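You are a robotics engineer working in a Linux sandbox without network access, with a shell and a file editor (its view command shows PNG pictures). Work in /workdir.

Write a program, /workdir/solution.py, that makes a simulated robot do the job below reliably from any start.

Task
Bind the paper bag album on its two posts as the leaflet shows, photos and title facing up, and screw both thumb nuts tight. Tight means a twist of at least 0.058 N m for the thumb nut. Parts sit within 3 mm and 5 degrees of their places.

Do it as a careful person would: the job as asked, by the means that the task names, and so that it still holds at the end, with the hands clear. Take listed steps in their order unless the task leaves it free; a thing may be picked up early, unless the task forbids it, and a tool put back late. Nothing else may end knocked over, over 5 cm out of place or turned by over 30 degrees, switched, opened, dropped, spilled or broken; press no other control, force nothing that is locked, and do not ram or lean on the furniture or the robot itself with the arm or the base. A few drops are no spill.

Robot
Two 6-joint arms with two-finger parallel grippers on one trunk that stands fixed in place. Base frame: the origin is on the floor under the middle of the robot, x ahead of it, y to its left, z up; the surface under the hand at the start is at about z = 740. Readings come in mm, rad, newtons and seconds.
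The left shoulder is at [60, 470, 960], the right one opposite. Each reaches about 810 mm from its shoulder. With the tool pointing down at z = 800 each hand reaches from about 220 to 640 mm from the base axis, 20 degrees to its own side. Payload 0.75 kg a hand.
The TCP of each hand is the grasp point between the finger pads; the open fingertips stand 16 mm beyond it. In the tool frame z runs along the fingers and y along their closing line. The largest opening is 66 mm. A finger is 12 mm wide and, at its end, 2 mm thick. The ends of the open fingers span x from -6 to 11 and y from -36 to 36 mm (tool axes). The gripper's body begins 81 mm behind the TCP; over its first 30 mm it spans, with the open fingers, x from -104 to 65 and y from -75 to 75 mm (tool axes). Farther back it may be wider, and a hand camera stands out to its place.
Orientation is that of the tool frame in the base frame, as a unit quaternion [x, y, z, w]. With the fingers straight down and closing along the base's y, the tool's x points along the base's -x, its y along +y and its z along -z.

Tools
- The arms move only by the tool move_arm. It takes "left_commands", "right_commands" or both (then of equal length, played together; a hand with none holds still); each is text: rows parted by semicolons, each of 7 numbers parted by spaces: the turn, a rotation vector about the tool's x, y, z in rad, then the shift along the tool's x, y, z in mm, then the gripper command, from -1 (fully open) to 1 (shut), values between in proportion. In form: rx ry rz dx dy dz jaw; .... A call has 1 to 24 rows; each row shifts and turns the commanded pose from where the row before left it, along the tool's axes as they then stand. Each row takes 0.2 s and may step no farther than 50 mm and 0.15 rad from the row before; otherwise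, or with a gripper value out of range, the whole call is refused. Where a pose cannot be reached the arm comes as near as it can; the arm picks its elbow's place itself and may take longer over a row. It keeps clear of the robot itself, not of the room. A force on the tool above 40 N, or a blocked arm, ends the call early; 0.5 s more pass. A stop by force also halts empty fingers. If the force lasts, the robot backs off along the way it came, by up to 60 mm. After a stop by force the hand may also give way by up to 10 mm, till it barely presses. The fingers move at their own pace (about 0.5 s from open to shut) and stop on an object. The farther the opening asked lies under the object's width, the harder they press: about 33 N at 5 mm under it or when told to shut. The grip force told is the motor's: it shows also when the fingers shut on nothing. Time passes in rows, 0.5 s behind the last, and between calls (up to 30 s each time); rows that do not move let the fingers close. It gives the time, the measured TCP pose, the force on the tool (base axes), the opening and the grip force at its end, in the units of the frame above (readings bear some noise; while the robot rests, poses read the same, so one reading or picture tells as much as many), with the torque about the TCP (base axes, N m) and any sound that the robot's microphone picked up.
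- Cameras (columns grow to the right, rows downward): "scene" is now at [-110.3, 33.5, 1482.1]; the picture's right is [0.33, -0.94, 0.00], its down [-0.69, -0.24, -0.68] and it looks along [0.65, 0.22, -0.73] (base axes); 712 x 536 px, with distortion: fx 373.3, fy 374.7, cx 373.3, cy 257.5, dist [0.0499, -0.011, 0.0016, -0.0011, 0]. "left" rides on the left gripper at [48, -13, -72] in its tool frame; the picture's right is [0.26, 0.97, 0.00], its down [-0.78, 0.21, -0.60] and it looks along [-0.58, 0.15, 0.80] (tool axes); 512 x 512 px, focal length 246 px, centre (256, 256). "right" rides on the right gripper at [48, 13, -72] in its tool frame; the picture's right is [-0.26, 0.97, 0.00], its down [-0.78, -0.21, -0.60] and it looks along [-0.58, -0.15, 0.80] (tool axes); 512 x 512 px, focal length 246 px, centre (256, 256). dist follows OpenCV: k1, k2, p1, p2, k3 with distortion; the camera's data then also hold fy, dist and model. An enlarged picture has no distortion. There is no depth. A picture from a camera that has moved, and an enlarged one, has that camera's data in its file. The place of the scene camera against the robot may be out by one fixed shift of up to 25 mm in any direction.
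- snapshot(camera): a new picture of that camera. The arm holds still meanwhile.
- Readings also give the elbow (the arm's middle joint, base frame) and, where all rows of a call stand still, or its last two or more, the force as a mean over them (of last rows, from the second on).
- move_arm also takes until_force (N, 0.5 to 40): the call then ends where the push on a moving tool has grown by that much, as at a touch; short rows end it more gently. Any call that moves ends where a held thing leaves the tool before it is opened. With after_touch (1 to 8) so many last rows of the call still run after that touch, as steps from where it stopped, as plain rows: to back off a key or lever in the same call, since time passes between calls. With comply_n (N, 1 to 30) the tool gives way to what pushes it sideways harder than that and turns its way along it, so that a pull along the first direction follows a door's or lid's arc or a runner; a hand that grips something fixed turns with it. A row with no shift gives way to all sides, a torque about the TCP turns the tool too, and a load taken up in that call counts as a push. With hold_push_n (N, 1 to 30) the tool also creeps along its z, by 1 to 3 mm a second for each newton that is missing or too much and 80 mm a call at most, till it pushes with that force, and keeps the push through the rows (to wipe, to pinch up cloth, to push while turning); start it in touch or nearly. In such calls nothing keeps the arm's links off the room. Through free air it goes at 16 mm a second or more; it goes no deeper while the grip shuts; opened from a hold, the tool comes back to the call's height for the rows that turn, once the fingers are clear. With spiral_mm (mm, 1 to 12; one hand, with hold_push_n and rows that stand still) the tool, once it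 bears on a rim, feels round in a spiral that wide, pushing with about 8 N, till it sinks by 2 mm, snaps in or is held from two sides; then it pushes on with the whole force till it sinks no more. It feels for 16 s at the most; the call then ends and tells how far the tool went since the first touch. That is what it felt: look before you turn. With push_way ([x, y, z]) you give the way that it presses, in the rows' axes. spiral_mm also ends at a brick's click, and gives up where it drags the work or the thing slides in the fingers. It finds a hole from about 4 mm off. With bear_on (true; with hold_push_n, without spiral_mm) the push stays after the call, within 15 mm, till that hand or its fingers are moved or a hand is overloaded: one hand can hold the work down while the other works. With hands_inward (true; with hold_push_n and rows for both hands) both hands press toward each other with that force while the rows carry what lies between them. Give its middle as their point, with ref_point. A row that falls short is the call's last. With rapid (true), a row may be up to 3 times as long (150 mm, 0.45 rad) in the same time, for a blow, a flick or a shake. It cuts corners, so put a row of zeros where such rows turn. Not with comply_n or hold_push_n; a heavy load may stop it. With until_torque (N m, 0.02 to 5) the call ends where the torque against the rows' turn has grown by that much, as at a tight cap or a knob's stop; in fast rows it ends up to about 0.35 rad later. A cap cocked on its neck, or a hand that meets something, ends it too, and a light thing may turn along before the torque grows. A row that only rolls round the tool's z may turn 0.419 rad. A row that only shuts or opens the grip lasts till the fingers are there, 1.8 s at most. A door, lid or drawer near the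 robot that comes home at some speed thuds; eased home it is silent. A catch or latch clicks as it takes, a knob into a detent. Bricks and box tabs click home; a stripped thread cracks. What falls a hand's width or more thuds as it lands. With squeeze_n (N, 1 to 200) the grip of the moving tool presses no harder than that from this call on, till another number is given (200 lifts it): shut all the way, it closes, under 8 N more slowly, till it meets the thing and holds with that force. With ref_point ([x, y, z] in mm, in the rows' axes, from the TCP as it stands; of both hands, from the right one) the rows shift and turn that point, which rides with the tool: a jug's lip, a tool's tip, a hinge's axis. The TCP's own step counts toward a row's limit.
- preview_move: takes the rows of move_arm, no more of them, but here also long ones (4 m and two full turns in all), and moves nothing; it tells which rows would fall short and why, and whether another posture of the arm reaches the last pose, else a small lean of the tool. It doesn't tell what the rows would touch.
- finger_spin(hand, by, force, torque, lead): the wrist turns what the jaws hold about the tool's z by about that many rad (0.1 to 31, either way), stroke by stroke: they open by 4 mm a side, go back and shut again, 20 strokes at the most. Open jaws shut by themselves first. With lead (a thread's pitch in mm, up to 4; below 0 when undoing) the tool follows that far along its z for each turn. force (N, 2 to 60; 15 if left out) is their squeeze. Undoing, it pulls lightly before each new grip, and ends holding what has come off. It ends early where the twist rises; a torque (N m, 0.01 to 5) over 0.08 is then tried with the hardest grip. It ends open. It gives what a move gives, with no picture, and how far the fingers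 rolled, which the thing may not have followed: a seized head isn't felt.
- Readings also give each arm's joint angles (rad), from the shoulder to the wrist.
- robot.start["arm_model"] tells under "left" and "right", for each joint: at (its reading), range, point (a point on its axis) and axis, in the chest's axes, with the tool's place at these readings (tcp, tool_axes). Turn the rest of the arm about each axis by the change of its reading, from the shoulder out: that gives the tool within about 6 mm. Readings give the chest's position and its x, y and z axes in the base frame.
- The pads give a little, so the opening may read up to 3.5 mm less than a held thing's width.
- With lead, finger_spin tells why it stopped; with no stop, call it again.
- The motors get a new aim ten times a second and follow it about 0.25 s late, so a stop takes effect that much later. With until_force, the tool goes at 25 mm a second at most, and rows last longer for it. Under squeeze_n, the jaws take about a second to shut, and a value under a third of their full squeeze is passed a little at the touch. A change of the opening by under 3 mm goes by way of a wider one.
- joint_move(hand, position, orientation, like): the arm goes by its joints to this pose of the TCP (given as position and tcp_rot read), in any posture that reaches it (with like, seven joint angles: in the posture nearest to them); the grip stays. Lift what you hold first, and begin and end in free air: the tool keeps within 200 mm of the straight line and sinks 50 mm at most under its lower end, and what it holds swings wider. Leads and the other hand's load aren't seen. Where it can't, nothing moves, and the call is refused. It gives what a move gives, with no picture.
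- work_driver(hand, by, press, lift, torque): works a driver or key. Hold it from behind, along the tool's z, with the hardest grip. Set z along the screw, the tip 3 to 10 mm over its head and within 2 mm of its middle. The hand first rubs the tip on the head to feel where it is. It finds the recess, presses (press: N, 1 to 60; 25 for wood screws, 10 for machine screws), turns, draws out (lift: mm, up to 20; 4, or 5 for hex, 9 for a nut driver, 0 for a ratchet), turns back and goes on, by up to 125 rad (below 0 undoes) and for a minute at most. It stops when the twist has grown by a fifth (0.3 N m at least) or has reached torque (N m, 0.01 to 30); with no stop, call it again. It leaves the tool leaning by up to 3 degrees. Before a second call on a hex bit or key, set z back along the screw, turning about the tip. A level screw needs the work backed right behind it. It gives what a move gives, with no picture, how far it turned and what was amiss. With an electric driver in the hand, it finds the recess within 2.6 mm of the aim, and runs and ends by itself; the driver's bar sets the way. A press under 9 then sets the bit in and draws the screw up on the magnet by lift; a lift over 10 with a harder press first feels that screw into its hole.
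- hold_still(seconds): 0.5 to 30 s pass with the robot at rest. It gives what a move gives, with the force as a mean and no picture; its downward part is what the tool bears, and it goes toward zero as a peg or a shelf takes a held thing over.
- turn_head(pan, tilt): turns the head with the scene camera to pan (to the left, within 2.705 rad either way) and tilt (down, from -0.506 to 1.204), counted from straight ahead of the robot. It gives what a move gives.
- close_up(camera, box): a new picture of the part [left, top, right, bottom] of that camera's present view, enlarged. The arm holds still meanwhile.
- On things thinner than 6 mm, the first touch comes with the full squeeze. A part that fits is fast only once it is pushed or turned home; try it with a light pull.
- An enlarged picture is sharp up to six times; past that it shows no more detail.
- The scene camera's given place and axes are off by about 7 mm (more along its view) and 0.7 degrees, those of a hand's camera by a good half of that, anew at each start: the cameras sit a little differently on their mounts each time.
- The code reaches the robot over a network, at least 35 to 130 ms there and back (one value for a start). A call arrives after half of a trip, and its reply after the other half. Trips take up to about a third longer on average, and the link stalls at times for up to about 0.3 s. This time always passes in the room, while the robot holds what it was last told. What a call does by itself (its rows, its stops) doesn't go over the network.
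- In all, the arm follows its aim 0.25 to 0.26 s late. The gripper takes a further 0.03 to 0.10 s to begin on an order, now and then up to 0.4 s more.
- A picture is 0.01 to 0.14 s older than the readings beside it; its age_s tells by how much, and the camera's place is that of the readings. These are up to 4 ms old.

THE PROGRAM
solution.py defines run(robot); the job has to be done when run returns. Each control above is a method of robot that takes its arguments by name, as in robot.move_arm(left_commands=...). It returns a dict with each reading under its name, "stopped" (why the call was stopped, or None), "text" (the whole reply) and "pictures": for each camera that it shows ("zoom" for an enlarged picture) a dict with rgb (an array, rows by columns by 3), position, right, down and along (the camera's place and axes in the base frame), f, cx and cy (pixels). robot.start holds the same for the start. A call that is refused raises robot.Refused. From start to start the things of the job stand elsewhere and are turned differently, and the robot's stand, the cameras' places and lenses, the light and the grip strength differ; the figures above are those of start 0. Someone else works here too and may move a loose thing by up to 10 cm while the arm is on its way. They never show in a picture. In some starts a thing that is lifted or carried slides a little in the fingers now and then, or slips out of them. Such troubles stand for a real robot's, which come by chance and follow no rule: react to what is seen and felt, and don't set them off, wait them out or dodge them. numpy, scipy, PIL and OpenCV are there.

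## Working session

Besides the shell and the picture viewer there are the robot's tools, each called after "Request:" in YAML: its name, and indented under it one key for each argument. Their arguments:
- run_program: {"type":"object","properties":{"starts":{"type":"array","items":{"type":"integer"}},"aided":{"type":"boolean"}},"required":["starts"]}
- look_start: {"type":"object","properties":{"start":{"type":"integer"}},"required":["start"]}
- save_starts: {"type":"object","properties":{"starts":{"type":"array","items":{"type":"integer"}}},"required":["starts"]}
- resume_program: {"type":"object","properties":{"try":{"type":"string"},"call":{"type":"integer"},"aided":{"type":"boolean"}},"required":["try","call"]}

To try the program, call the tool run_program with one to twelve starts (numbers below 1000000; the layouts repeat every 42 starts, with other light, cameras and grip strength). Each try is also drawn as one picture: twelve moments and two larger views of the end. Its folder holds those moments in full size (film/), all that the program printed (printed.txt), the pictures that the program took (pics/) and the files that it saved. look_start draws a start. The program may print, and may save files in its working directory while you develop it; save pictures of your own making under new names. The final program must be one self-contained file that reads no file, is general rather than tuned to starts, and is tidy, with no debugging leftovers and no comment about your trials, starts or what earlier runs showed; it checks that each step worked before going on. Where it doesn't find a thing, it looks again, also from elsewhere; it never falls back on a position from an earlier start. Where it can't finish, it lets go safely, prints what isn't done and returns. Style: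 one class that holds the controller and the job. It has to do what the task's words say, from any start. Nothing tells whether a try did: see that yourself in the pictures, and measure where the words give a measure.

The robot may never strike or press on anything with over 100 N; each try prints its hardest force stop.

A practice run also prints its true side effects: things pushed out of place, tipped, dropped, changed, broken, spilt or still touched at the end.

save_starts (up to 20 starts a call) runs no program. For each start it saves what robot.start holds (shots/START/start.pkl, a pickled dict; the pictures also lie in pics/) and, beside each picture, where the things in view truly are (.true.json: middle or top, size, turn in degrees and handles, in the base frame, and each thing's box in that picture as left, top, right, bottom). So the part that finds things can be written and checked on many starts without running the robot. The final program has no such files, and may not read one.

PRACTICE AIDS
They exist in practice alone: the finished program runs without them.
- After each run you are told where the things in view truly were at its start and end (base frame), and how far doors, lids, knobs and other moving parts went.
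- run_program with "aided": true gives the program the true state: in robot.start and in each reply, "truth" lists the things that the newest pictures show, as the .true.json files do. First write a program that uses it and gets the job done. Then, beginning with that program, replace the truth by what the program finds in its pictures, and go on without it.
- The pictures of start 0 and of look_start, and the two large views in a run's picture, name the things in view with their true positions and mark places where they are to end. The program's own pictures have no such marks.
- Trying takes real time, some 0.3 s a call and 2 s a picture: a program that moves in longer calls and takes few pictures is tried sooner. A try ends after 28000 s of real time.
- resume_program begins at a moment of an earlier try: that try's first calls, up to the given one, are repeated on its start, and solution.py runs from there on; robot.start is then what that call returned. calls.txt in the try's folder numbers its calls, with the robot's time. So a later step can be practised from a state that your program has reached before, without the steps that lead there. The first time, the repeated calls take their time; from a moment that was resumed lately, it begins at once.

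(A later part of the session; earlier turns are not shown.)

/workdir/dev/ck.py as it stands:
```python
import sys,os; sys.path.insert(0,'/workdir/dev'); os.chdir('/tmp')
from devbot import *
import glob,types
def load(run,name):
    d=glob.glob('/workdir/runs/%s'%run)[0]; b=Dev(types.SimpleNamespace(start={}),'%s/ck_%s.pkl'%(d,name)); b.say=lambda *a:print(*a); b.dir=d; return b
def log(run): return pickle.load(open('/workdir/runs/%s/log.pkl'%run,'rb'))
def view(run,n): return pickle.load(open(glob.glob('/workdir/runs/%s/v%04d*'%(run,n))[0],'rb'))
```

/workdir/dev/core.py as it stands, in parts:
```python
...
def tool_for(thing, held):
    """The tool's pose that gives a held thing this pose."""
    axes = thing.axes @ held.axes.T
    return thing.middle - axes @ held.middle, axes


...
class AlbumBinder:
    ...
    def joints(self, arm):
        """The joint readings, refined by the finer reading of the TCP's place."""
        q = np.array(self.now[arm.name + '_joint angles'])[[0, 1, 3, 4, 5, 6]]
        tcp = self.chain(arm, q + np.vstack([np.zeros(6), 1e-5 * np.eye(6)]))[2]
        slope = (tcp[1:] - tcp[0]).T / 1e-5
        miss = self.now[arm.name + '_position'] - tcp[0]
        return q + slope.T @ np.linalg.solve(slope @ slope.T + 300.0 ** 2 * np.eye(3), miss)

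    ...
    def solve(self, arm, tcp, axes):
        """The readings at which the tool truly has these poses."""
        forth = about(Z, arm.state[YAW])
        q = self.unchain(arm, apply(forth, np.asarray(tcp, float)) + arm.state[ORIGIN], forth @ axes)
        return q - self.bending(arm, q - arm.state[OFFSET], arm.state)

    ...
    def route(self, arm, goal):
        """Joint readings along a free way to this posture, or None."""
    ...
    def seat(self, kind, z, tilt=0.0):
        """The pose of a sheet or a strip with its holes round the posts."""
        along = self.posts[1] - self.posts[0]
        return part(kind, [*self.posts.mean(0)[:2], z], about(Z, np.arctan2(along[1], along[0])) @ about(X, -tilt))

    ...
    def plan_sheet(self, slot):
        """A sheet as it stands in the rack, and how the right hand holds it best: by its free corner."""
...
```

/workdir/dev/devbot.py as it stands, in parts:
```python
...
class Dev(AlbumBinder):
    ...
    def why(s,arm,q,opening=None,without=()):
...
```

Request:
run_program:
  starts: [127,128,130,133,134,138,139,141,144,146,158,160]
  aided: true

```text
start 127: the program ran to its end; ended at 545 s after 346 calls; force stops 0; side effects: none; picture: runs/035_start127/film.png
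truly, at the start (base frame, mm): paper bag page middle [521.0, -55.0, 819.0], turned -180.0 degrees; spacer strip middle [451.0, 310.0, 760.0], turned -144.0 degrees; paper bag page middle [347.0, -55.0, 819.0], turned -180.0 degrees; spacer strip middle [354.0, 183.0, 760.0], turned -95.0 degrees; paper bag page middle [463.0, -55.0, 819.0], turned -180.0 degrees; spacer strip middle [338.0, 349.0, 760.0], turned 31.0 degrees; paper bag page middle [405.0, -55.0, 819.0], turned -180.0 degrees; spacer strip middle [409.0, 473.0, 760.0], turned -37.0 degrees; floral front cover middle [582.0, -55.0, 822.0], turned -25.0 degrees; thumb nut middle [395.0, 64.0, 765.0], turned 133.0 degrees; thumb nut middle [426.0, 137.0, 765.0], turned -111.0 degrees; post-bound back cover middle [505.0, 180.0, 826.0], turned -90.0 degrees; binding project board middle [465.0, 180.0, 774.0], turned -90.0 degrees
truly, at the end (base frame, mm): paper bag page middle [505.0, 179.0, 810.0], turned -90.0 degrees; spacer strip middle [505.0, 231.0, 836.0], turned -90.0 degrees; paper bag page middle [505.0, 180.0, 818.0], turned -90.0 degrees; spacer strip middle [504.0, 231.0, 812.0], turned 90.0 degrees; paper bag page middle [504.0, 180.0, 826.0], turned -91.0 degrees; spacer strip middle [504.0, 232.0, 820.0], turned -91.0 degrees; paper bag page middle [503.0, 180.0, 834.0], turned -91.0 degrees; spacer strip middle [505.0, 232.0, 828.0], turned 89.0 degrees; floral front cover middle [503.0, 179.0, 839.0], turned -91.0 degrees; thumb nut middle [540.0, 232.0, 853.0], turned 132.0 degrees; thumb nut middle [470.0, 232.0, 853.0], turned -112.0 degrees; post-bound back cover middle [505.0, 180.0, 826.0], turned -90.0 degrees

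start 128: the program ran to its end; ended at 571 s after 353 calls; force stops 0; side effects: none; picture: runs/035_start128/film.png
truly, at the start (base frame, mm): paper bag page middle [471.0, -105.0, 819.0], turned -180.0 degrees; spacer strip middle [283.0, 202.0, 760.0], turned -172.0 degrees; paper bag page middle [297.0, -105.0, 819.0], turned -180.0 degrees; spacer strip middle [470.0, 342.0, 770.0], turned -90.0 degrees; paper bag page middle [413.0, -105.0, 819.0], turned -180.0 degrees; spacer strip middle [510.0, 229.0, 760.0], turned 88.0 degrees; paper bag page middle [355.0, -105.0, 819.0], turned -180.0 degrees; spacer strip middle [319.0, 429.0, 760.0], turned 92.0 degrees; floral front cover middle [532.0, -105.0, 822.0], turned -18.0 degrees; thumb nut middle [553.0, 389.0, 765.0], turned 135.0 degrees; thumb nut middle [342.0, 128.0, 765.0], turned -147.0 degrees; post-bound back cover middle [455.0, 130.0, 826.0], turned -90.0 degrees; binding project board middle [415.0, 130.0, 774.0], turned -90.0 degrees
truly, at the end (base frame, mm): paper bag page middle [454.0, 130.0, 810.0], turned -90.0 degrees; spacer strip middle [454.0, 182.0, 812.0], turned 89.0 degrees; paper bag page middle [453.0, 130.0, 818.0], turned -91.0 degrees; spacer strip middle [455.0, 182.0, 820.0], turned 89.0 degrees; paper bag page middle [454.0, 131.0, 826.0], turned -90.0 degrees; spacer strip middle [455.0, 182.0, 836.0], turned -90.0 degrees; paper bag page middle [453.0, 130.0, 834.0], turned -91.0 degrees; spacer strip middle [454.0, 183.0, 828.0], turned -90.0 degrees; floral front cover middle [453.0, 130.0, 839.0], turned -91.0 degrees; thumb nut middle [420.0, 182.0, 853.0], turned 96.0 degrees; thumb nut middle [490.0, 182.0, 853.0], turned -144.0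 degrees; cloth middle [624.0, 633.0, 746.0], its own corners [[486.0, 735.0, 743.0], [485.0, 528.0, 745.0], [775.0, 553.0, 741.0], [761.0, 692.0, 741.0]], 59% lying open

start 130: the program ran to its end; ended at 525 s after 346 calls; force stops 0; side effects: none; picture: runs/035_start130/film.png
truly, at the start (base frame, mm): paper bag page middle [521.0, -255.0, 819.0], turned -180.0 degrees; spacer strip middle [388.0, -90.0, 760.0], turned -8.0 degrees; paper bag page middle [347.0, -255.0, 819.0], turned -180.0 degrees; spacer strip middle [319.0, 176.0, 760.0], turned 6.0 degrees; paper bag page middle [463.0, -255.0, 819.0], turned -180.0 degrees; spacer strip middle [377.0, 296.0, 760.0], turned 131.0 degrees; paper bag page middle [405.0, -255.0, 819.0], turned -180.0 degrees; spacer strip middle [395.0, 59.0, 760.0], turned -11.0 degrees; floral front cover middle [582.0, -255.0, 822.0], turned -20.0 degrees; thumb nut middle [457.0, -116.0, 765.0], turned -87.0 degrees; thumb nut middle [501.0, 294.0, 765.0], turned 92.0 degrees; post-bound back cover middle [505.0, -20.0, 826.0], turned -90.0 degrees; binding project board middle [465.0, -20.0, 774.0], turned -90.0 degrees
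truly, at the end (base frame, mm): paper bag page middle [505.0, -20.0, 810.0], turned -90.0 degrees; paper bag page middle [505.0, -20.0, 818.0], turned -90.0 degrees; spacer strip middle [505.0, 31.0, 820.0], turned -91.0 degrees; paper bag page middle [505.0, -20.0, 826.0], turned -91.0 degrees; spacer strip middle [505.0, 32.0, 828.0], turned 89.0 degrees; paper bag page middle [504.0, -20.0, 834.0], turned -91.0 degrees; spacer strip middle [506.0, 32.0, 812.0], turned 90.0 degrees; floral front cover middle [504.0, -20.0, 839.0], turned -91.0 degrees; thumb nut middle [470.0, 32.0, 853.0], turned -85.0 degrees; thumb nut middle [540.0, 32.0, 853.0], turned 46.0 degrees; cloth middle [674.0, 483.0, 746.0], its own corners [[536.0, 585.0, 743.0], [535.0, 378.0, 745.0], [825.0, 403.0, 741.0], [812.0, 541.0, 741.0]], 59% lying open

start 133: the program ran to its end; ended at 534 s after 344 calls; force stops 0; side effects: none; picture: runs/035_start133/film.png
truly, at the start (base frame, mm): paper bag page middle [521.0, -105.0, 819.0], turned -180.0 degrees; spacer strip middle [520.0, 295.0, 770.0], turned -90.0 degrees; paper bag page middle [347.0, -105.0, 819.0], turned -180.0 degrees; spacer strip middle [398.0, 406.0, 760.0], turned 18.0 degrees; paper bag page middle [463.0, -105.0, 819.0], turned -180.0 degrees; spacer strip middle [380.0, 254.0, 760.0], turned -112.0 degrees; paper bag page middle [405.0, -105.0, 819.0], turned -180.0 degrees; spacer strip middle [589.0, 407.0, 760.0], turned -168.0 degrees; floral front cover middle [582.0, -105.0, 822.0], turned -23.0 degrees; thumb nut middle [318.0, 35.0, 765.0], turned -150.0 degrees; thumb nut middle [284.0, 98.0, 747.0], turned 92.0 degrees; post-bound back cover middle [505.0, 130.0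, 826.0], turned -90.0 degrees; binding project board middle [465.0, 130.0, 774.0], turned -90.0 degrees
truly, at the end (base frame, mm): paper bag page middle [505.0, 131.0, 810.0], turned -89.0 degrees; spacer strip middle [504.0, 183.0, 836.0], turned 90.0 degrees; paper bag page middle [505.0, 131.0, 818.0], turned -89.0 degrees; spacer strip middle [504.0, 183.0, 820.0], turned -90.0 degrees; paper bag page middle [504.0, 131.0, 826.0], turned -90.0 degrees; spacer strip middle [505.0, 182.0, 812.0], turned 90.0 degrees; paper bag page middle [504.0, 130.0, 834.0], turned -89.0 degrees; spacer strip middle [505.0, 182.0, 828.0], turned -89.0 degrees; floral front cover middle [503.0, 131.0, 839.0], turned -90.0 degrees; thumb nut middle [540.0, 182.0, 853.0], turned -25.0 degrees; thumb nut middle [470.0, 182.0, 853.0], turned -68.0 degrees

start 134: the program ran to its end; ended at 593 s after 372 calls; force stops 0; side effects: none; picture: runs/035_start134/film.png
truly, at the start (base frame, mm): paper bag page middle [521.0, -155.0, 819.0], turned -180.0 degrees; spacer strip middle [373.0, 37.0, 760.0], turned -138.0 degrees; paper bag page middle [347.0, -155.0, 819.0], turned -180.0 degrees; spacer strip middle [430.0, 252.0, 760.0], turned -175.0 degrees; paper bag page middle [463.0, -155.0, 819.0], turned -180.0 degrees; spacer strip middle [325.0, 191.0, 760.0], turned -28.0 degrees; paper bag page middle [405.0, -155.0, 819.0], turned -180.0 degrees; spacer strip middle [580.0, 225.0, 760.0], turned 161.0 degrees; floral front cover middle [582.0, -155.0, 822.0], turned -18.0 degrees; thumb nut middle [466.0, -9.0, 765.0], turned 21.0 degrees; thumb nut middle [616.0, 403.0, 765.0], turned 107.0 degrees; post-bound back cover middle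 [505.0, 80.0, 826.0], turned -90.0 degrees; binding project board middle [465.0, 80.0, 774.0], turned -90.0 degrees
truly, at the end (base frame, mm): paper bag page middle [504.0, 80.0, 810.0], turned -91.0 degrees; spacer strip middle [506.0, 132.0, 828.0], turned 89.0 degrees; paper bag page middle [504.0, 80.0, 818.0], turned -91.0 degrees; spacer strip middle [506.0, 132.0, 820.0], turned -90.0 degrees; paper bag page middle [504.0, 80.0, 826.0], turned -91.0 degrees; spacer strip middle [505.0, 132.0, 812.0], turned -90.0 degrees; paper bag page middle [503.0, 80.0, 834.0], turned -92.0 degrees; floral front cover middle [503.0, 80.0, 839.0], turned -92.0 degrees; thumb nut middle [470.0, 132.0, 853.0], turned -67.0 degrees; thumb nut middle [540.0, 132.0, 853.0], turned 70.0 degrees

start 138: the program ran to its end; ended at 587 s after 367 calls; force stops 0; side effects: none; picture: runs/035_start138/film.png
truly, at the start (base frame, mm): paper bag page middle [521.0, -55.0, 819.0], turned -180.0 degrees; spacer strip middle [538.0, 293.0, 760.0], turned -110.0 degrees; paper bag page middle [347.0, -55.0, 819.0], turned -180.0 degrees; spacer strip middle [339.0, 162.0, 760.0], turned 41.0 degrees; paper bag page middle [463.0, -55.0, 819.0], turned -180.0 degrees; spacer strip middle [520.0, 439.0, 770.0], turned -90.0 degrees; paper bag page middle [405.0, -55.0, 819.0], turned -180.0 degrees; spacer strip middle [401.0, 476.0, 760.0], turned -85.0 degrees; floral front cover middle [582.0, -55.0, 822.0], turned -18.0 degrees; thumb nut middle [497.0, 474.0, 765.0], turned 92.0 degrees; thumb nut middle [641.0, 269.0, 747.0], turned -55.0 degrees; post-bound back cover middle [505.0, 180.0, 826.0], turned -90.0 degrees; binding project board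 middle [465.0, 180.0, 774.0], turned -90.0 degrees
truly, at the end (base frame, mm): paper bag page middle [504.0, 181.0, 810.0], turned -89.0 degrees; spacer strip middle [504.0, 232.0, 836.0], turned -90.0 degrees; paper bag page middle [504.0, 181.0, 818.0], turned -90.0 degrees; spacer strip middle [504.0, 233.0, 812.0], turned -90.0 degrees; paper bag page middle [503.0, 180.0, 826.0], turned -90.0 degrees; spacer strip middle [504.0, 233.0, 820.0], turned 90.0 degrees; paper bag page middle [503.0, 180.0, 834.0], turned -90.0 degrees; spacer strip middle [504.0, 232.0, 828.0], turned 90.0 degrees; floral front cover middle [503.0, 180.0, 839.0], turned -91.0 degrees; thumb nut middle [540.0, 232.0, 853.0], turned 42.0 degrees; thumb nut middle [470.0, 232.0, 853.0], turned 121.0 degrees; post-bound back cover middle [505.0, 180.0, 826.0], turned -90.0 degrees

start 139: the program ran to its end; ended at 551 s after 346 calls; force stops 0; side effects: none; picture: runs/035_start139/film.png
truly, at the start (base frame, mm): paper bag page middle [521.0, -205.0, 819.0], turned -180.0 degrees; spacer strip middle [328.0, 257.0, 760.0], turned 23.0 degrees; paper bag page middle [347.0, -205.0, 819.0], turned -180.0 degrees; spacer strip middle [493.0, 157.0, 760.0], turned -71.0 degrees; paper bag page middle [463.0, -205.0, 819.0], turned -180.0 degrees; spacer strip middle [371.0, -13.0, 760.0], turned -6.0 degrees; paper bag page middle [405.0, -205.0, 819.0], turned -180.0 degrees; spacer strip middle [358.0, 138.0, 760.0], turned 52.0 degrees; floral front cover middle [582.0, -205.0, 822.0], turned -17.0 degrees; thumb nut middle [570.0, 150.0, 765.0], turned -97.0 degrees; thumb nut middle [487.0, 307.0, 765.0], turned -37.0 degrees; post-bound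 back cover middle [505.0, 30.0, 826.0], turned -90.0 degrees; binding project board middle [465.0, 30.0, 774.0], turned -90.0 degrees; album binding leaflet middle [761.0, -32.0, 873.0], turned -92.0 degrees
truly, at the end (base frame, mm): paper bag page middle [504.0, 30.0, 810.0], turned -90.0 degrees; spacer strip middle [504.0, 82.0, 820.0], turned -90.0 degrees; paper bag page middle [504.0, 30.0, 818.0], turned -91.0 degrees; spacer strip middle [505.0, 81.0, 828.0], turned -90.0 degrees; paper bag page middle [504.0, 31.0, 826.0], turned -90.0 degrees; spacer strip middle [504.0, 83.0, 812.0], turned 90.0 degrees; paper bag page middle [503.0, 30.0, 834.0], turned -91.0 degrees; spacer strip middle [504.0, 82.0, 836.0], turned -90.0 degrees; floral front cover middle [503.0, 30.0, 839.0], turned -91.0 degrees; thumb nut middle [540.0, 82.0, 853.0], turned -20.0 degrees; thumb nut middle [470.0, 82.0, 853.0], turned 115.0 degrees; cloth middle [674.0, 533.0, 746.0], its own corners [[536.0, 635.0, 743.0], [535.0, 428.0, 745.0], [825.0, 453.0, 741.0], [812.0, 591.0, 741.0]], 59% lying open

start 141: the program ran to its end; ended at 614 s after 388 calls; force stops 0; side effects: none; picture: runs/035_start141/film.png
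truly, at the start (base frame, mm): paper bag page middle [521.0, -155.0, 819.0], turned -180.0 degrees; spacer strip middle [420.0, 246.0, 760.0], turned -14.0 degrees; paper bag page middle [347.0, -155.0, 819.0], turned -180.0 degrees; spacer strip middle [520.0, 292.0, 770.0], turned -90.0 degrees; paper bag page middle [463.0, -155.0, 819.0], turned -180.0 degrees; spacer strip middle [358.0, 261.0, 760.0], turned -8.0 degrees; paper bag page middle [405.0, -155.0, 819.0], turned -180.0 degrees; spacer strip middle [588.0, 215.0, 760.0], turned 88.0 degrees; floral front cover middle [582.0, -155.0, 822.0], turned -22.0 degrees; thumb nut middle [467.0, -31.0, 765.0], turned -134.0 degrees; thumb nut middle [376.0, 153.0, 765.0], turned 114.0 degrees; post-bound back cover middle [505.0, 80.0, 826.0], turned -90.0 degrees; binding project board middle [465.0, 80.0, 774.0], turned -90.0 degrees
truly, at the end (base frame, mm): paper bag page middle [505.0, 79.0, 810.0], turned -90.0 degrees; spacer strip middle [505.0, 131.0, 812.0], turned -90.0 degrees; paper bag page middle [505.0, 79.0, 818.0], turned -91.0 degrees; spacer strip middle [506.0, 131.0, 828.0], turned -91.0 degrees; paper bag page middle [505.0, 79.0, 826.0], turned -91.0 degrees; spacer strip middle [505.0, 132.0, 820.0], turned -90.0 degrees; paper bag page middle [504.0, 79.0, 834.0], turned -91.0 degrees; spacer strip middle [505.0, 131.0, 836.0], turned 90.0 degrees; floral front cover middle [504.0, 79.0, 839.0], turned -91.0 degrees; thumb nut middle [470.0, 132.0, 853.0], turned -107.0 degrees; thumb nut middle [540.0, 132.0, 853.0], turned 73.0 degrees

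start 144: the program ran to its end; ended at 612 s after 388 calls; force stops 0; side effects: none; picture: runs/035_start144/film.png
truly, at the start (base frame, mm): paper bag page middle [521.0, -255.0, 819.0], turned -180.0 degrees; spacer strip middle [346.0, -44.0, 760.0], turned 124.0 degrees; paper bag page middle [347.0, -255.0, 819.0], turned -180.0 degrees; spacer strip middle [376.0, 86.0, 760.0], turned 146.0 degrees; paper bag page middle [463.0, -255.0, 819.0], turned -180.0 degrees; spacer strip middle [383.0, 294.0, 760.0], turned 101.0 degrees; paper bag page middle [405.0, -255.0, 819.0], turned -180.0 degrees; spacer strip middle [549.0, 255.0, 760.0], turned 5.0 degrees; floral front cover middle [582.0, -255.0, 822.0], turned -18.0 degrees; thumb nut middle [543.0, 98.0, 765.0], turned -1.0 degrees; thumb nut middle [455.0, 207.0, 765.0], turned 65.0 degrees; post-bound back cover middle [505.0, -20.0, 826.0], turned -90.0 degrees; binding project board middle [465.0, -20.0, 774.0], turned -90.0 degrees
truly, at the end (base frame, mm): paper bag page middle [505.0, -19.0, 810.0], turned -90.0 degrees; spacer strip middle [506.0, 32.0, 828.0], turned -90.0 degrees; paper bag page middle [506.0, -19.0, 818.0], turned -90.0 degrees; spacer strip middle [506.0, 33.0, 812.0], turned 90.0 degrees; paper bag page middle [505.0, -20.0, 826.0], turned -91.0 degrees; spacer strip middle [506.0, 32.0, 820.0], turned -91.0 degrees; paper bag page middle [505.0, -20.0, 834.0], turned -90.0 degrees; spacer strip middle [506.0, 32.0, 836.0], turned 89.0 degrees; floral front cover middle [505.0, -19.0, 839.0], turned -91.0 degrees; thumb nut middle [540.0, 32.0, 853.0], turned 47.0 degrees; thumb nut middle [470.0, 32.0, 853.0], turned 46.0 degrees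; cloth middle [674.0, 483.0, 746.0], its own corners [[536.0, 585.0, 743.0], [535.0, 378.0, 745.0], [825.0, 403.0, 741.0], [812.0, 541.0, 741.0]], 59% lying open

start 146: the program ran to its end; ended at 615 s after 382 calls; force stops 0; side effects: none; picture: runs/035_start146/film.png
truly, at the start (base frame, mm): paper bag page middle [521.0, -255.0, 819.0], turned -180.0 degrees; spacer strip middle [399.0, -114.0, 760.0], turned 97.0 degrees; paper bag page middle [347.0, -255.0, 819.0], turned -180.0 degrees; spacer strip middle [620.0, -61.0, 760.0], turned 3.0 degrees; paper bag page middle [463.0, -255.0, 819.0], turned -180.0 degrees; spacer strip middle [351.0, 222.0, 760.0], turned -109.0 degrees; paper bag page middle [405.0, -255.0, 819.0], turned -180.0 degrees; spacer strip middle [366.0, 303.0, 760.0], turned -108.0 degrees; floral front cover middle [582.0, -255.0, 822.0], turned -20.0 degrees; thumb nut middle [587.0, 118.0, 765.0], turned -146.0 degrees; thumb nut middle [343.0, 76.0, 765.0], turned 112.0 degrees; post-bound back cover middle [505.0, -20.0, 826.0], turned -90.0 degrees; binding project board middle [465.0, -20.0, 774.0], turned -90.0 degrees
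truly, at the end (base frame, mm): paper bag page middle [505.0, -19.0, 810.0], turned -91.0 degrees; spacer strip middle [506.0, 33.0, 828.0], turned 89.0 degrees; paper bag page middle [505.0, -19.0, 818.0], turned -91.0 degrees; spacer strip middle [506.0, 33.0, 836.0], turned 89.0 degrees; paper bag page middle [504.0, -19.0, 826.0], turned -91.0 degrees; spacer strip middle [506.0, 33.0, 812.0], turned 89.0 degrees; paper bag page middle [503.0, -19.0, 834.0], turned -91.0 degrees; spacer strip middle [505.0, 32.0, 820.0], turned 89.0 degrees; floral front cover middle [503.0, -19.0, 839.0], turned -91.0 degrees; thumb nut middle [470.0, 33.0, 853.0], turned -99.0 degrees; thumb nut middle [540.0, 32.0, 853.0], turned 46.0 degrees; cloth middle [674.0, 483.0, 746.0], its own corners [[536.0, 585.0, 743.0], [535.0, 378.0, 745.0], [825.0, 403.0, 741.0], [812.0, 541.0, 741.0]], 59% lying open

start 158: the program ran to its end; ended at 573 s after 363 calls; force stops 0; side effects: none; picture: runs/035_start158/film.png
truly, at the start (base frame, mm): paper bag page middle [571.0, -255.0, 819.0], turned -180.0 degrees; spacer strip middle [671.0, 255.0, 760.0], turned 175.0 degrees; paper bag page middle [397.0, -255.0, 819.0], turned -180.0 degrees; spacer strip middle [487.0, 266.0, 760.0], turned 170.0 degrees; paper bag page middle [513.0, -255.0, 819.0], turned -180.0 degrees; spacer strip middle [382.0, 100.0, 760.0], turned -4.0 degrees; paper bag page middle [455.0, -255.0, 819.0], turned -180.0 degrees; spacer strip middle [407.0, 7.0, 760.0], turned -92.0 degrees; floral front cover middle [632.0, -255.0, 822.0], turned -22.0 degrees; thumb nut middle [555.0, 347.0, 747.0], turned -74.0 degrees; thumb nut middle [433.0, -44.0, 765.0], turned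 -119.0 degrees; post-bound back cover middle [555.0, -20.0, 826.0], turned -90.0 degrees; binding project board middle [515.0, -20.0, 774.0], turned -90.0 degrees
truly, at the end (base frame, mm): paper bag page middle [554.0, -20.0, 810.0], turned -89.0 degrees; spacer strip middle [554.0, 32.0, 836.0], turned -90.0 degrees; paper bag page middle [554.0, -20.0, 818.0], turned -90.0 degrees; spacer strip middle [554.0, 33.0, 828.0], turned -90.0 degrees; paper bag page middle [555.0, -20.0, 826.0], turned -89.0 degrees; spacer strip middle [554.0, 32.0, 820.0], turned 90.0 degrees; paper bag page middle [553.0, -20.0, 834.0], turned -91.0 degrees; spacer strip middle [554.0, 32.0, 812.0], turned -89.0 degrees; floral front cover middle [553.0, -20.0, 839.0], turned -91.0 degrees; thumb nut middle [590.0, 32.0, 853.0], turned 1.0 degrees; thumb nut middle [520.0, 32.0, 853.0], turned -120.0 degrees

start 160: the program ran to its end; ended at 545 s after 341 calls; force stops 0; side effects: none; picture: runs/035_start160/film.png
truly, at the start (base frame, mm): paper bag page middle [521.0, -255.0, 819.0], turned -180.0 degrees; spacer strip middle [376.0, 79.0, 760.0], turned 177.0 degrees; paper bag page middle [347.0, -255.0, 819.0], turned -180.0 degrees; spacer strip middle [375.0, 257.0, 760.0], turned -9.0 degrees; paper bag page middle [463.0, -255.0, 819.0], turned -180.0 degrees; spacer strip middle [439.0, 143.0, 760.0], turned 2.0 degrees; paper bag page middle [405.0, -255.0, 819.0], turned -180.0 degrees; spacer strip middle [544.0, 187.0, 760.0], turned 4.0 degrees; floral front cover middle [582.0, -255.0, 822.0], turned -23.0 degrees; thumb nut middle [303.0, 77.0, 765.0], turned -60.0 degrees; thumb nut middle [476.0, 334.0, 748.0], turned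 172.0 degrees; post-bound back cover middle [505.0, -20.0, 826.0], turned -90.0 degrees; binding project board middle [465.0, -20.0, 774.0], turned -90.0 degrees
truly, at the end (base frame, mm): paper bag page middle [505.0, -20.0, 810.0], turned -90.0 degrees; spacer strip middle [505.0, 32.0, 812.0], turned -91.0 degrees; paper bag page middle [504.0, -20.0, 818.0], turned -90.0 degrees; spacer strip middle [504.0, 32.0, 836.0], turned -91.0 degrees; paper bag page middle [505.0, -20.0, 826.0], turned -90.0 degrees; spacer strip middle [505.0, 32.0, 820.0], turned 89.0 degrees; paper bag page middle [503.0, -21.0, 834.0], turned -91.0 degrees; spacer strip middle [504.0, 31.0, 828.0], turned 89.0 degrees; floral front cover middle [503.0, -20.0, 839.0], turned -91.0 degrees; thumb nut middle [540.0, 32.0, 853.0], turned -134.0 degrees; thumb nut middle [470.0, 32.0, 853.0], turned 23.0 degrees; cloth middle [674.0, 483.0, 746.0], its own corners [[536.0, 585.0, 743.0], [535.0, 378.0, 745.0], [825.0, 403.0, 741.0], [812.0, 541.0, 741.0]], 59% lying open
```

```bash
cd /workdir; grep -H "TROUBLE\|NOT THERE\|MISSED\|STOP\|SOUND" runs/035_*/out.txt | sed 's/runs.035_start//; s/.out.txt//' | cut -c1-170; for r in runs/035_*; do echo ${r#runs/035_start} $(grep "look" $r/out.txt | awk '{if($4=="False")f++; if($5>25)h++; n++} END{print n" looks "f+0" failed "h+0" high"}') $(grep "holes fit" $r/out.txt | awk '{n++; if($4<0.43)l++} END{print n" holes "l+0" weak"}') $(grep -c "held nut" $r/out.txt) nutfix $(cat $r/printed.txt | head -3); done; sed -i 's/03\[4-9\]/0[3-9][0-9]/' /tmp/t6.py; python3 /tmp/t6.py 035 | sed 's/  */ /g' | cut -c1-130
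```

```text
127:233   NOT THERE
128:54 TROUBLE RuntimeError('no free way for the right arm') travel:863 < bind_sheet:1601
128:293   NOT THERE
138:56 TROUBLE RuntimeError('no free way for the right arm') travel:863 < bind_sheet:1601
139:156 TROUBLE RuntimeError('no free way for the right arm') travel:863 < bind_sheet:1601
144:189   MISSED
144:273   MISSED
146:240   MISSED
158:181   NOT THERE
158:245   MISSED
160:57 TROUBLE RuntimeError('no free way for the right arm') travel:863 < bind_sheet:1601
127 41 looks 1 failed 0 high 25 holes 0 weak 4 nutfix
128 43 looks 1 failed 0 high 23 holes 0 weak 4 nutfix
130 40 looks 1 failed 1 high 24 holes 1 weak 4 nutfix
133 39 looks 0 failed 0 high 23 holes 0 weak 4 nutfix
134 44 looks 1 failed 0 high 23 holes 0 weak 5 nutfix
138 45 looks 1 failed 0 high 23 holes 0 weak 4 nutfix
139 41 looks 1 failed 0 high 34 holes 14 weak 4 nutfix
141 54 looks 1 failed 0 high 26 holes 1 weak 4 nutfix
144 44 looks 0 failed 0 high 23 holes 0 weak 4 nutfix
146 44 looks 2 failed 0 high 24 holes 1 weak 4 nutfix
158 42 looks 2 failed 0 high 28 holes 6 weak 4 nutfix
160 42 looks 3 failed 0 high 23 holes 0 weak 4 nutfix
127 304 hover z13.4 d-0.0 | set [-0.45 0.09 2.58] d0.1 true [0 0 3] t 0 F 4.7 -> jaws []
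127 330 hover z13.7 d0.4 | set [-0.01 0.46 3.01] d-0.3 true [0 0 3] t 0 F 5.1 -> jaws []
128 314 hover z13.5 d0.4 | set [0.01 0.45 3.15] d-0.3 true [0 0 3] t 0 F 4.1 -> jaws []
128 340 hover z14.4 d0.2 | set [-0.7 0.92 3.09] d0.0 true [0 0 3] t 0 F 4.8 -> jaws []
130 307 hover z10.8 d0.1 | set [-0.3 0.33 3.29] d0.2 true [0 0 3] t 0 F 2.6 -> jaws []
130 334 hover z15.3 d0.0 | set [0.43 0.68 4.81] d-0.0 true [0 1 5] t 1 F 0.7 -> jaws []
133 299 hover z13.5 d0.3 | set [0.19 0.73 3.18] d0.5 true [0 0 3] t 0 F 4.2 -> jaws []
133 330 hover z11.4 d-0.1 | set [-0.43 0.07 2.78] d-0.0 true [0 0 3] t 0 F 4.8 -> jaws []
134 290 hover z13.7 d1.1 | set [-1.74 -0.85 6.37] d-1.1 true [-1 -1 6] t 0 F 6.1 -> held []
134 290 hover z13.7 d1.1 | set [-0.09 -0.26 3.14] d-0.4 true [1 0 3] t 0 F 4.0 -> jaws []
134 357 hover z13.4 d0.2 | set [-0.86 0.81 3.26] d-0.1 true [0 0 3] t 0 F 3.2 -> jaws []
138 304 hover z13.7 d0.3 | set [-0.4 0.56 2.82] d0.0 true [-1 0 3] t 0 F 2.6 -> jaws []
138 353 hover z13.7 d0.1 | set [-0.05 -0.28 2.57] d-0.0 true [0 0 3] t 0 F 4.2 -> jaws []
139 305 hover z12.2 d0.2 | set [-0.08 0.31 2.49] d-0.3 true [0 0 3] t 0 F 4.2 -> jaws []
139 332 hover z12.2 d-0.6 | set [ 0.11 -0.11 2.7 ] d-0.0 true [0 0 3] t 0 F 4.5 -> jaws []
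141 322 hover z12.9 d0.0 | set [ 0.65 -0.35 3.06] d0.2 true [0 0 3] t 0 F 4.7 -> jaws []
141 374 hover z12.3 d0.1 | set [0.51 0.17 3.03] d0.2 true [0 0 3] t 0 F 5.2 -> jaws []
144 344 hover z13.6 d1.1 | set [ 0.12 -0.01 3.17] d-0.1 true [0 0 3] t 0 F 6.1 -> jaws []
144 371 hover z12.8 d-0.1 | set [0.26 0.94 3.3 ] d0.1 true [0 0 3] t 0 F 3.6 -> jaws []
146 338 hover z12.6 d0.5 | set [0.26 0.33 2.86] d-0.0 true [0 0 3] t 0 F 4.2 -> jaws []
146 367 hover z12.8 d0.1 | set [0.3 0.64 2.39] d0.2 true [0 0 3] t 0 F 4.4 -> jaws []
158 324 hover z11.5 d0.8 | set [0.39 0.19 2.4 ] d-0.2 true [0 0 3] t 0 F 5.3 -> jaws []
158 349 hover z11.3 d0.5 | set [-0.42 -0.2 2.97] d-0.2 true [0 0 3] t 0 F 3.2 -> jaws []
160 300 hover z12.2 d0.9 | set [ 0.35 -0.28 3.55] d-0.0 true [0 0 3] t 0 F 4.4 -> jaws []
160 329 hover z10.1 d-0.3 | set [ 0.12 -0.3 0.44] d0.0 true [0 0 3] t 0 F 2.7 -> jaws []
```

```bash
cd /workdir; grep -B4 -A3 "MISSED\|NOT THERE" runs/035_*/out.txt | grep -v "TRUTH\|settle\|jaws 2\|look" | sed 's/runs.035_start//; s/.out.txt//' | cut -c1-150; grep -h "STEP\|holes fit 0.[0-3]\|holes fit 0.4[0-2]" runs/035_start139/out.txt runs/035_start158/out.txt | grep -B1 holes | cut -c1-130
```

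```text
127-226   plan strip9 left 1.0 final [-14.05 130.35 760.  ] tool [ 0.16 -0.22 -0.96] skew 0.00
127-233   loose fit 0.09 share 0.86 [-11.14 132.17 760.  ] moved [2.91 1.82 0.  ] -2.6
127:233   NOT THERE
127-237   survey n[-70, -116, 764] n[-39, -43, 764] s[-85, 159, 760]
127-237   plan strip14 left 1.3 final [-84.79 158.7  760.  ] tool [-0.08  0.11 -0.99] skew 0.00
--
128-287   plan nut6 left 0.8 final [-71.39  -7.04 764.5 ] tool [ 0.43  0.25 -0.87] skew 0.00
128-293   loose fit 0.13 share 1.00 [-73.78  -8.72 764.5 ] moved [-2.4  -1.68  0.  ] 0.0
128:293   NOT THERE
128-298   survey n[-54, -75, 764] n[137, 259, 764]
--
144-187   jaws 0 -> 18.6 12.1 dt 1.4
144:189   MISSED
144-194   survey n[-235, -83, 746] s[-119, -24, 760] n[77, 118, 764] s[85, 275, 760] n[-17, 279, 764]
144-194   plan strip14 right 8.6 [-130.  -10.  760.] [-118.74  -24.35  760.  ] tool [ 0. -0. -1.] skew 0.00
--
144-271   jaws 0 -> 17.8 11.2 dt 1.3
144:273   MISSED
144-278   survey n[77, 118, 764] s[84, 275, 760] n[-17, 279, 764]
144-278   plan strip24 left 3.1 final [ 84.45 275.26 760.  ] tool [ 0.05 -0.5  -0.87] skew 0.00
--
146-238   jaws 0 -> 0.0 19.4 dt 5.7
146-239   jaws 44.779999999999994 -> 44.8 0.1 dt 1.3
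146:240   MISSED
146-245   survey n[-122, 96, 764] n[121, 138, 764]
--
158-173   plan strip10 left 3.3 final [-27.9  285.95 760.  ] tool [-0.1  -0.56 -0.82] skew 0.00
158-181   loose fit 0.21 share 1.00 [-28.57 287.62 760.  ] moved [-0.67  1.67  0.  ] -0.6
158:181   NOT THERE
158-186   survey n[-82, -24, 764] s[-22, 232, 760] s[156, 275, 760] n[40, 367, 746]
158-186   plan strip13 left 3.3 final [-22.45 232.4  760.  ] tool [-0.11 -0.56 -0.82] skew 0.00
--
158-243   jaws 0 -> 19.6 11.3 dt 1.4
158-244   jaws 34.28 -> 34.3 0.0 dt 1.0
158:245   MISSED
158-250   survey n[-82, -24, 764] s[157, 274, 760] n[40, 367, 746]
158-250   plan strip17 left 20.9 final [157.1 274.4 760. ] tool [ 0.21 -0.59 -0.78] skew 0.30
68 STEP bind_strip (4, 0) t 98.1 real 133
84   holes fit 0.39 moved [ 1.77 -0.26 -0.29  1.76 -0.35  0.44] rel [ 3.09 -0.22 10.63  3.09 -0.16 11.27]
85   holes fit 0.42 moved [ 1.81  0.08 -0.22  1.81 -0.38  0.41] rel [ 3.14  0.12 10.7   3.13 -0.18 11.24]
--
256 STEP bind_sheet (4, 0) t 410.2 real 478
269   holes fit 0.35 moved [ 0.49  0.02 -1.    0.5  -0.2  -1.17] rel [ 0.15  0.43 10.9   0.4   0.91 10.53]
270   holes fit 0.35 moved [ 0.44  0.18 -0.32  0.45  0.1  -0.36] rel [ 0.1   0.59 11.59  0.35  1.21 11.34]
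271   holes fit 0.39 moved [ 38.89  10.45  -2.42  44.81 -16.17   1.97] rel [-0.65  1.18 11.14 -0.4   2.05 10.8 ]
272   holes fit 0.18 moved [-32.35  -5.69  27.82 -27.74  14.93  30.13] rel [  7.22 -11.42  40.74   6.96 -17.05  47.4 ]
273   holes fit 0.11 moved [19.16  2.37 37.89 28.46 -9.75 33.62] rel [-52.65 -30.86  55.5  -65.06   6.92  42.74]
274   holes fit 0.20 moved [ 11.23 -38.57  12.85  -1.7  -48.83  13.25] rel [  85.15  -65.28   29.29   51.98 -124.65   37.9 ]
278   holes fit 0.38 moved [ 0.06 -0.9   1.65  0.06 -0.73  1.92] rel [ 0.53 -0.47 -1.41  0.78 -0.51 -1.49]
279   holes fit 0.41 moved [-0.12  0.68  2.89 -0.12 -0.1   3.61] rel [ 0.35  1.11 -0.17  0.6   0.12  0.21]
280   holes fit 0.41 moved [ 39.37   9.48   1.7   44.96 -17.64   6.55] rel [0.18 0.65 0.23 0.44 0.25 0.66]
281   holes fit 0.19 moved [-15.13 -17.26  -9.4  -11.46  -4.94 -19.31] rel [ 25.52 -23.57 -11.62  23.98 -38.42 -17.75]
282   holes fit 0.09 moved [ 11.24 -40.17  23.72  11.72 -40.52  24.46] rel [-60.81 -72.8   26.03 -81.42 -23.76  18.98]
283   holes fit 0.17 moved [-51.38  11.01  -2.32 -36.97  30.94  -5.67] rel [ 23.63 -16.98  -1.41  17.18 -46.93   2.56]
--
275 STEP bind_sheet (4, 0) t 438.2 real 517
290   holes fit 0.34 moved [-0.18 -0.05  0.   -0.19 -0.58  0.06] rel [ 1.28  0.69 11.53  1.3  -0.07 11.74]
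291   holes fit 0.39 moved [ 0.21 -0.04 -0.19  0.2  -0.77 -0.13] rel [ 1.67  0.7  11.34  1.69 -0.25 11.55]
292   holes fit 0.39 moved [ 38.47   7.78  -1.26  43.79 -19.57   2.93] rel [ 1.32  0.48 11.45  1.35 -0.1  11.69]
293   holes fit 0.39 moved [-38.48   7.28  -0.59 -32.77  33.54  -4.54] rel [ 1.7   0.56 12.11  1.72 -0.31 12.4 ]
294   holes fit 0.19 moved [ 20.37 -13.69 -24.62   3.55  -0.89 -17.17] rel [-49.16 -43.25  -8.57 -86.82  19.11  -8.55]
295   holes fit 0.19 moved [-49.96  11.52  -4.04 -35.52  30.9   -7.9 ] rel [ 22.94 -16.98  12.    15.81 -47.32  15.79]
```

```bash
cd /workdir; cat > /tmp/t19.py <<'EOF'
import sys,re; sys.path.insert(0,'/workdir/dev')
from ck import *
import time
for run,ck,n,num in (('035_start128','free_nuts',54,0),('035_start138','free_nuts',56,0),('035_start160','free_nuts',57,0),('035_start139','bind_strip3',156,2)):
    b=load(run,ck); L=log(run); b.now=[r[3] for r in L[:n] if 'left_position' in r[3]][-1]
    for a,(aim,st) in zip(b.arms,L[n-1][4]): a.state=st
    slot=b.slots[num]; sheet,grip=b.plan_sheet(slot); del b.things['sheet%d'%slot]; arm=b.right; arm.held=grip; arm.jaw=1; b.left.jaw=-1
    tcp,axes=tool_for(b.seat('sheet',TIPS+24,.1),grip); goal=b.solve(arm,tcp-14*Y,axes)
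    print(run,b.B,'q',b.joints(arm),'goal',goal,b.why(arm,b.joints(arm)),b.why(arm,goal))
    res=[]
    for s in range(4):
        b.chance=np.random.default_rng(s); t=time.time(); p=b.route(arm,goal); res.append('%s %.1fs'%(None if p is None else len(p),time.time()-t))
    print('  ',res)
EOF
python3 /tmp/t19.py; sed -n '/^22[0-9]/,/^275/p' runs/035_start146/out.txt | grep "plan\|survey\|MISS\|STEP\|loose" | cut -c1-150 | head -12
```

```text
035_start128 [415. 130.   0.] q [0.35 0.34 1.62 1.17 1.07 1.42] goal [ 1.19  0.86  1.52 -2.27  0.94  0.97] {'mate': 214.2} {'mate': 11.1, 'sheet0': 9.3, 'sheet1': 5.2}
   ['127 13.5s', 'None 13.8s', 'None 15.0s', '146 14.8s']
035_start138 [465. 180.   0.] q [0.41 0.57 1.22 1.06 1.1  1.59] goal [ 1.11  1.02  1.15 -2.25  0.75  0.78] {'mate': 216.9} {'mate': 8.2, 'sheet0': 3.7, 'sheet1': 5.1}
   ['None 15.4s', 'None 16.4s', 'None 16.0s', 'None 20.2s']
035_start160 [465. -20.   0.] q [0.   0.47 1.47 1.11 1.47 1.17] goal [ 0.94  0.69  1.94 -2.63  1.12  1.16] {'mate': 198.7} {'mate': 15.9, 'sheet1': 9.9}
   ['192 16.4s', 'None 16.7s', 'None 19.2s', 'None 16.2s']
035_start139 [465.  30.   0.] q [0.12 0.25 1.77 1.14 1.23 1.28] goal [ 0.98  0.72  1.84 -2.59  0.99  1.25] {'mate': 209.6} {'mate': 6.1, 'sheet1': 4.6}
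   ['143 10.9s', '140 9.2s', '141 1.3s', '133 18.4s']
227 STEP bind_strip (1, 0) t 357.8 real 394
227   plan strip7 right 27.9 [-70. 170. 760.] [155.28 -40.95 760.  ] tool [ 0.4   0.35 -0.85] skew 0.90
233   loose fit 0.64 share 0.91 [153.95 -41.61 760.  ] moved [-1.33 -0.67  0.  ] 0.0
240   MISSED
245   survey n[-122, 96, 764] n[121, 138, 764]
248   plan strip14 right 46.8 [-130.  -30.  760.] [160.15 -37.9  760.  ] tool [ 0.28  0.45 -0.85] skew 0.60
253   loose fit 0.68 share 0.70 [160.23 -38.08 760.  ] moved [ 0.08 -0.18  0.  ] 0.0
268   survey s[-128, -28, 760] n[-122, 96, 764] n[121, 138, 764]
268   plan strip15 left 1.8 final [-128.32  -28.25  760.  ] tool [-0.   -0.41 -0.91] skew 0.00
272   loose fit 0.82 share 1.00 [-128.56  -28.34  760.  ] moved [-0.24 -0.09  0.  ] 0.0
298 STEP bind_sheet (4, 0) t 476.1 real 544
322 STEP fasten (1, 0) t 512.9 real 600
```

```bash
cd /workdir; ls; ls runs | tail -5; wc -l src/*; cat dev/build.py; cat dev/full.py; cat dev/front.py
```

```text
dev
out.txt
pics
runs
shots
solution.py
src
start0
035_start141
035_start144
035_start146
035_start158
035_start160
   115 src/00_head.py
    31 src/05_init.py
   203 src/10_arm.py
   235 src/20_see.py
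   244 src/30_plan.py
   212 src/40_match.py
   242 src/45_survey.py
   118 src/50_grip.py
    73 src/60_hold.py
   118 src/70_sheets.py
   135 src/75_loose.py
   152 src/80_nuts.py
    72 src/90_job.py
  1950 total
"""Joins /workdir/src into one file with one class."""
import glob,sys,re
def build():
    fs=sorted(glob.glob('/workdir/src/[0-9]*.py')); head=open(fs[0]).read(); body=[]; const=[]; func=[]; tail=''
    for f in fs[1:]:
        t=open(f).read(); pre,b=t.split('class Part:\n',1)
        if '#TAIL\n' in b: b,tail=b.split('#TAIL\n')
        c,_,fn=pre.partition('#FUNC\n')
        if c.strip(): const.append(c.strip('\n'))
        if fn.strip(): func.append(fn.strip('\n'))
        body.append(b.strip('\n'))
    head=head.replace('#CONST\n',''.join('\n'+c+'\n' for c in const)).replace('#FUNC\n',''.join('\n\n'+c+'\n' for c in func))
    return head+'\n\nclass AlbumBinder:\n    """Drives both arms and does the job with them."""\n\n'+'\n\n'.join(body)+'\n'+('\n\n'+tail.lstrip('\n') if tail else '')
if __name__=='__main__': open(sys.argv[1] if len(sys.argv)>1 else '/workdir/dev/core.py','w').write(build())
import sys; sys.path.insert(0,'/workdir/dev')
from devbot import *
def run(robot):
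    b=Dev(robot); b.work(); b.scene_zoom([40,0,830],110); b.dump(); b.check('end')
import sys; sys.path.insert(0,'/workdir/dev')
from devbot import *
class Front(Dev):
    def screw_nut(s,index,turns):
        s.plan_stroke(np.r_[s.posts[index,:2],GRIPPED],['post%d'%index,'stack']); return True
    def nut_height(s,i):
        h=super().nut_height(i); return h if h is None or h>STARTED+2.5 else SEATED
def run(robot):
    b=Front(robot); b.work(); b.scene_zoom([40,0,830],110); b.dump(); b.check('end')
```

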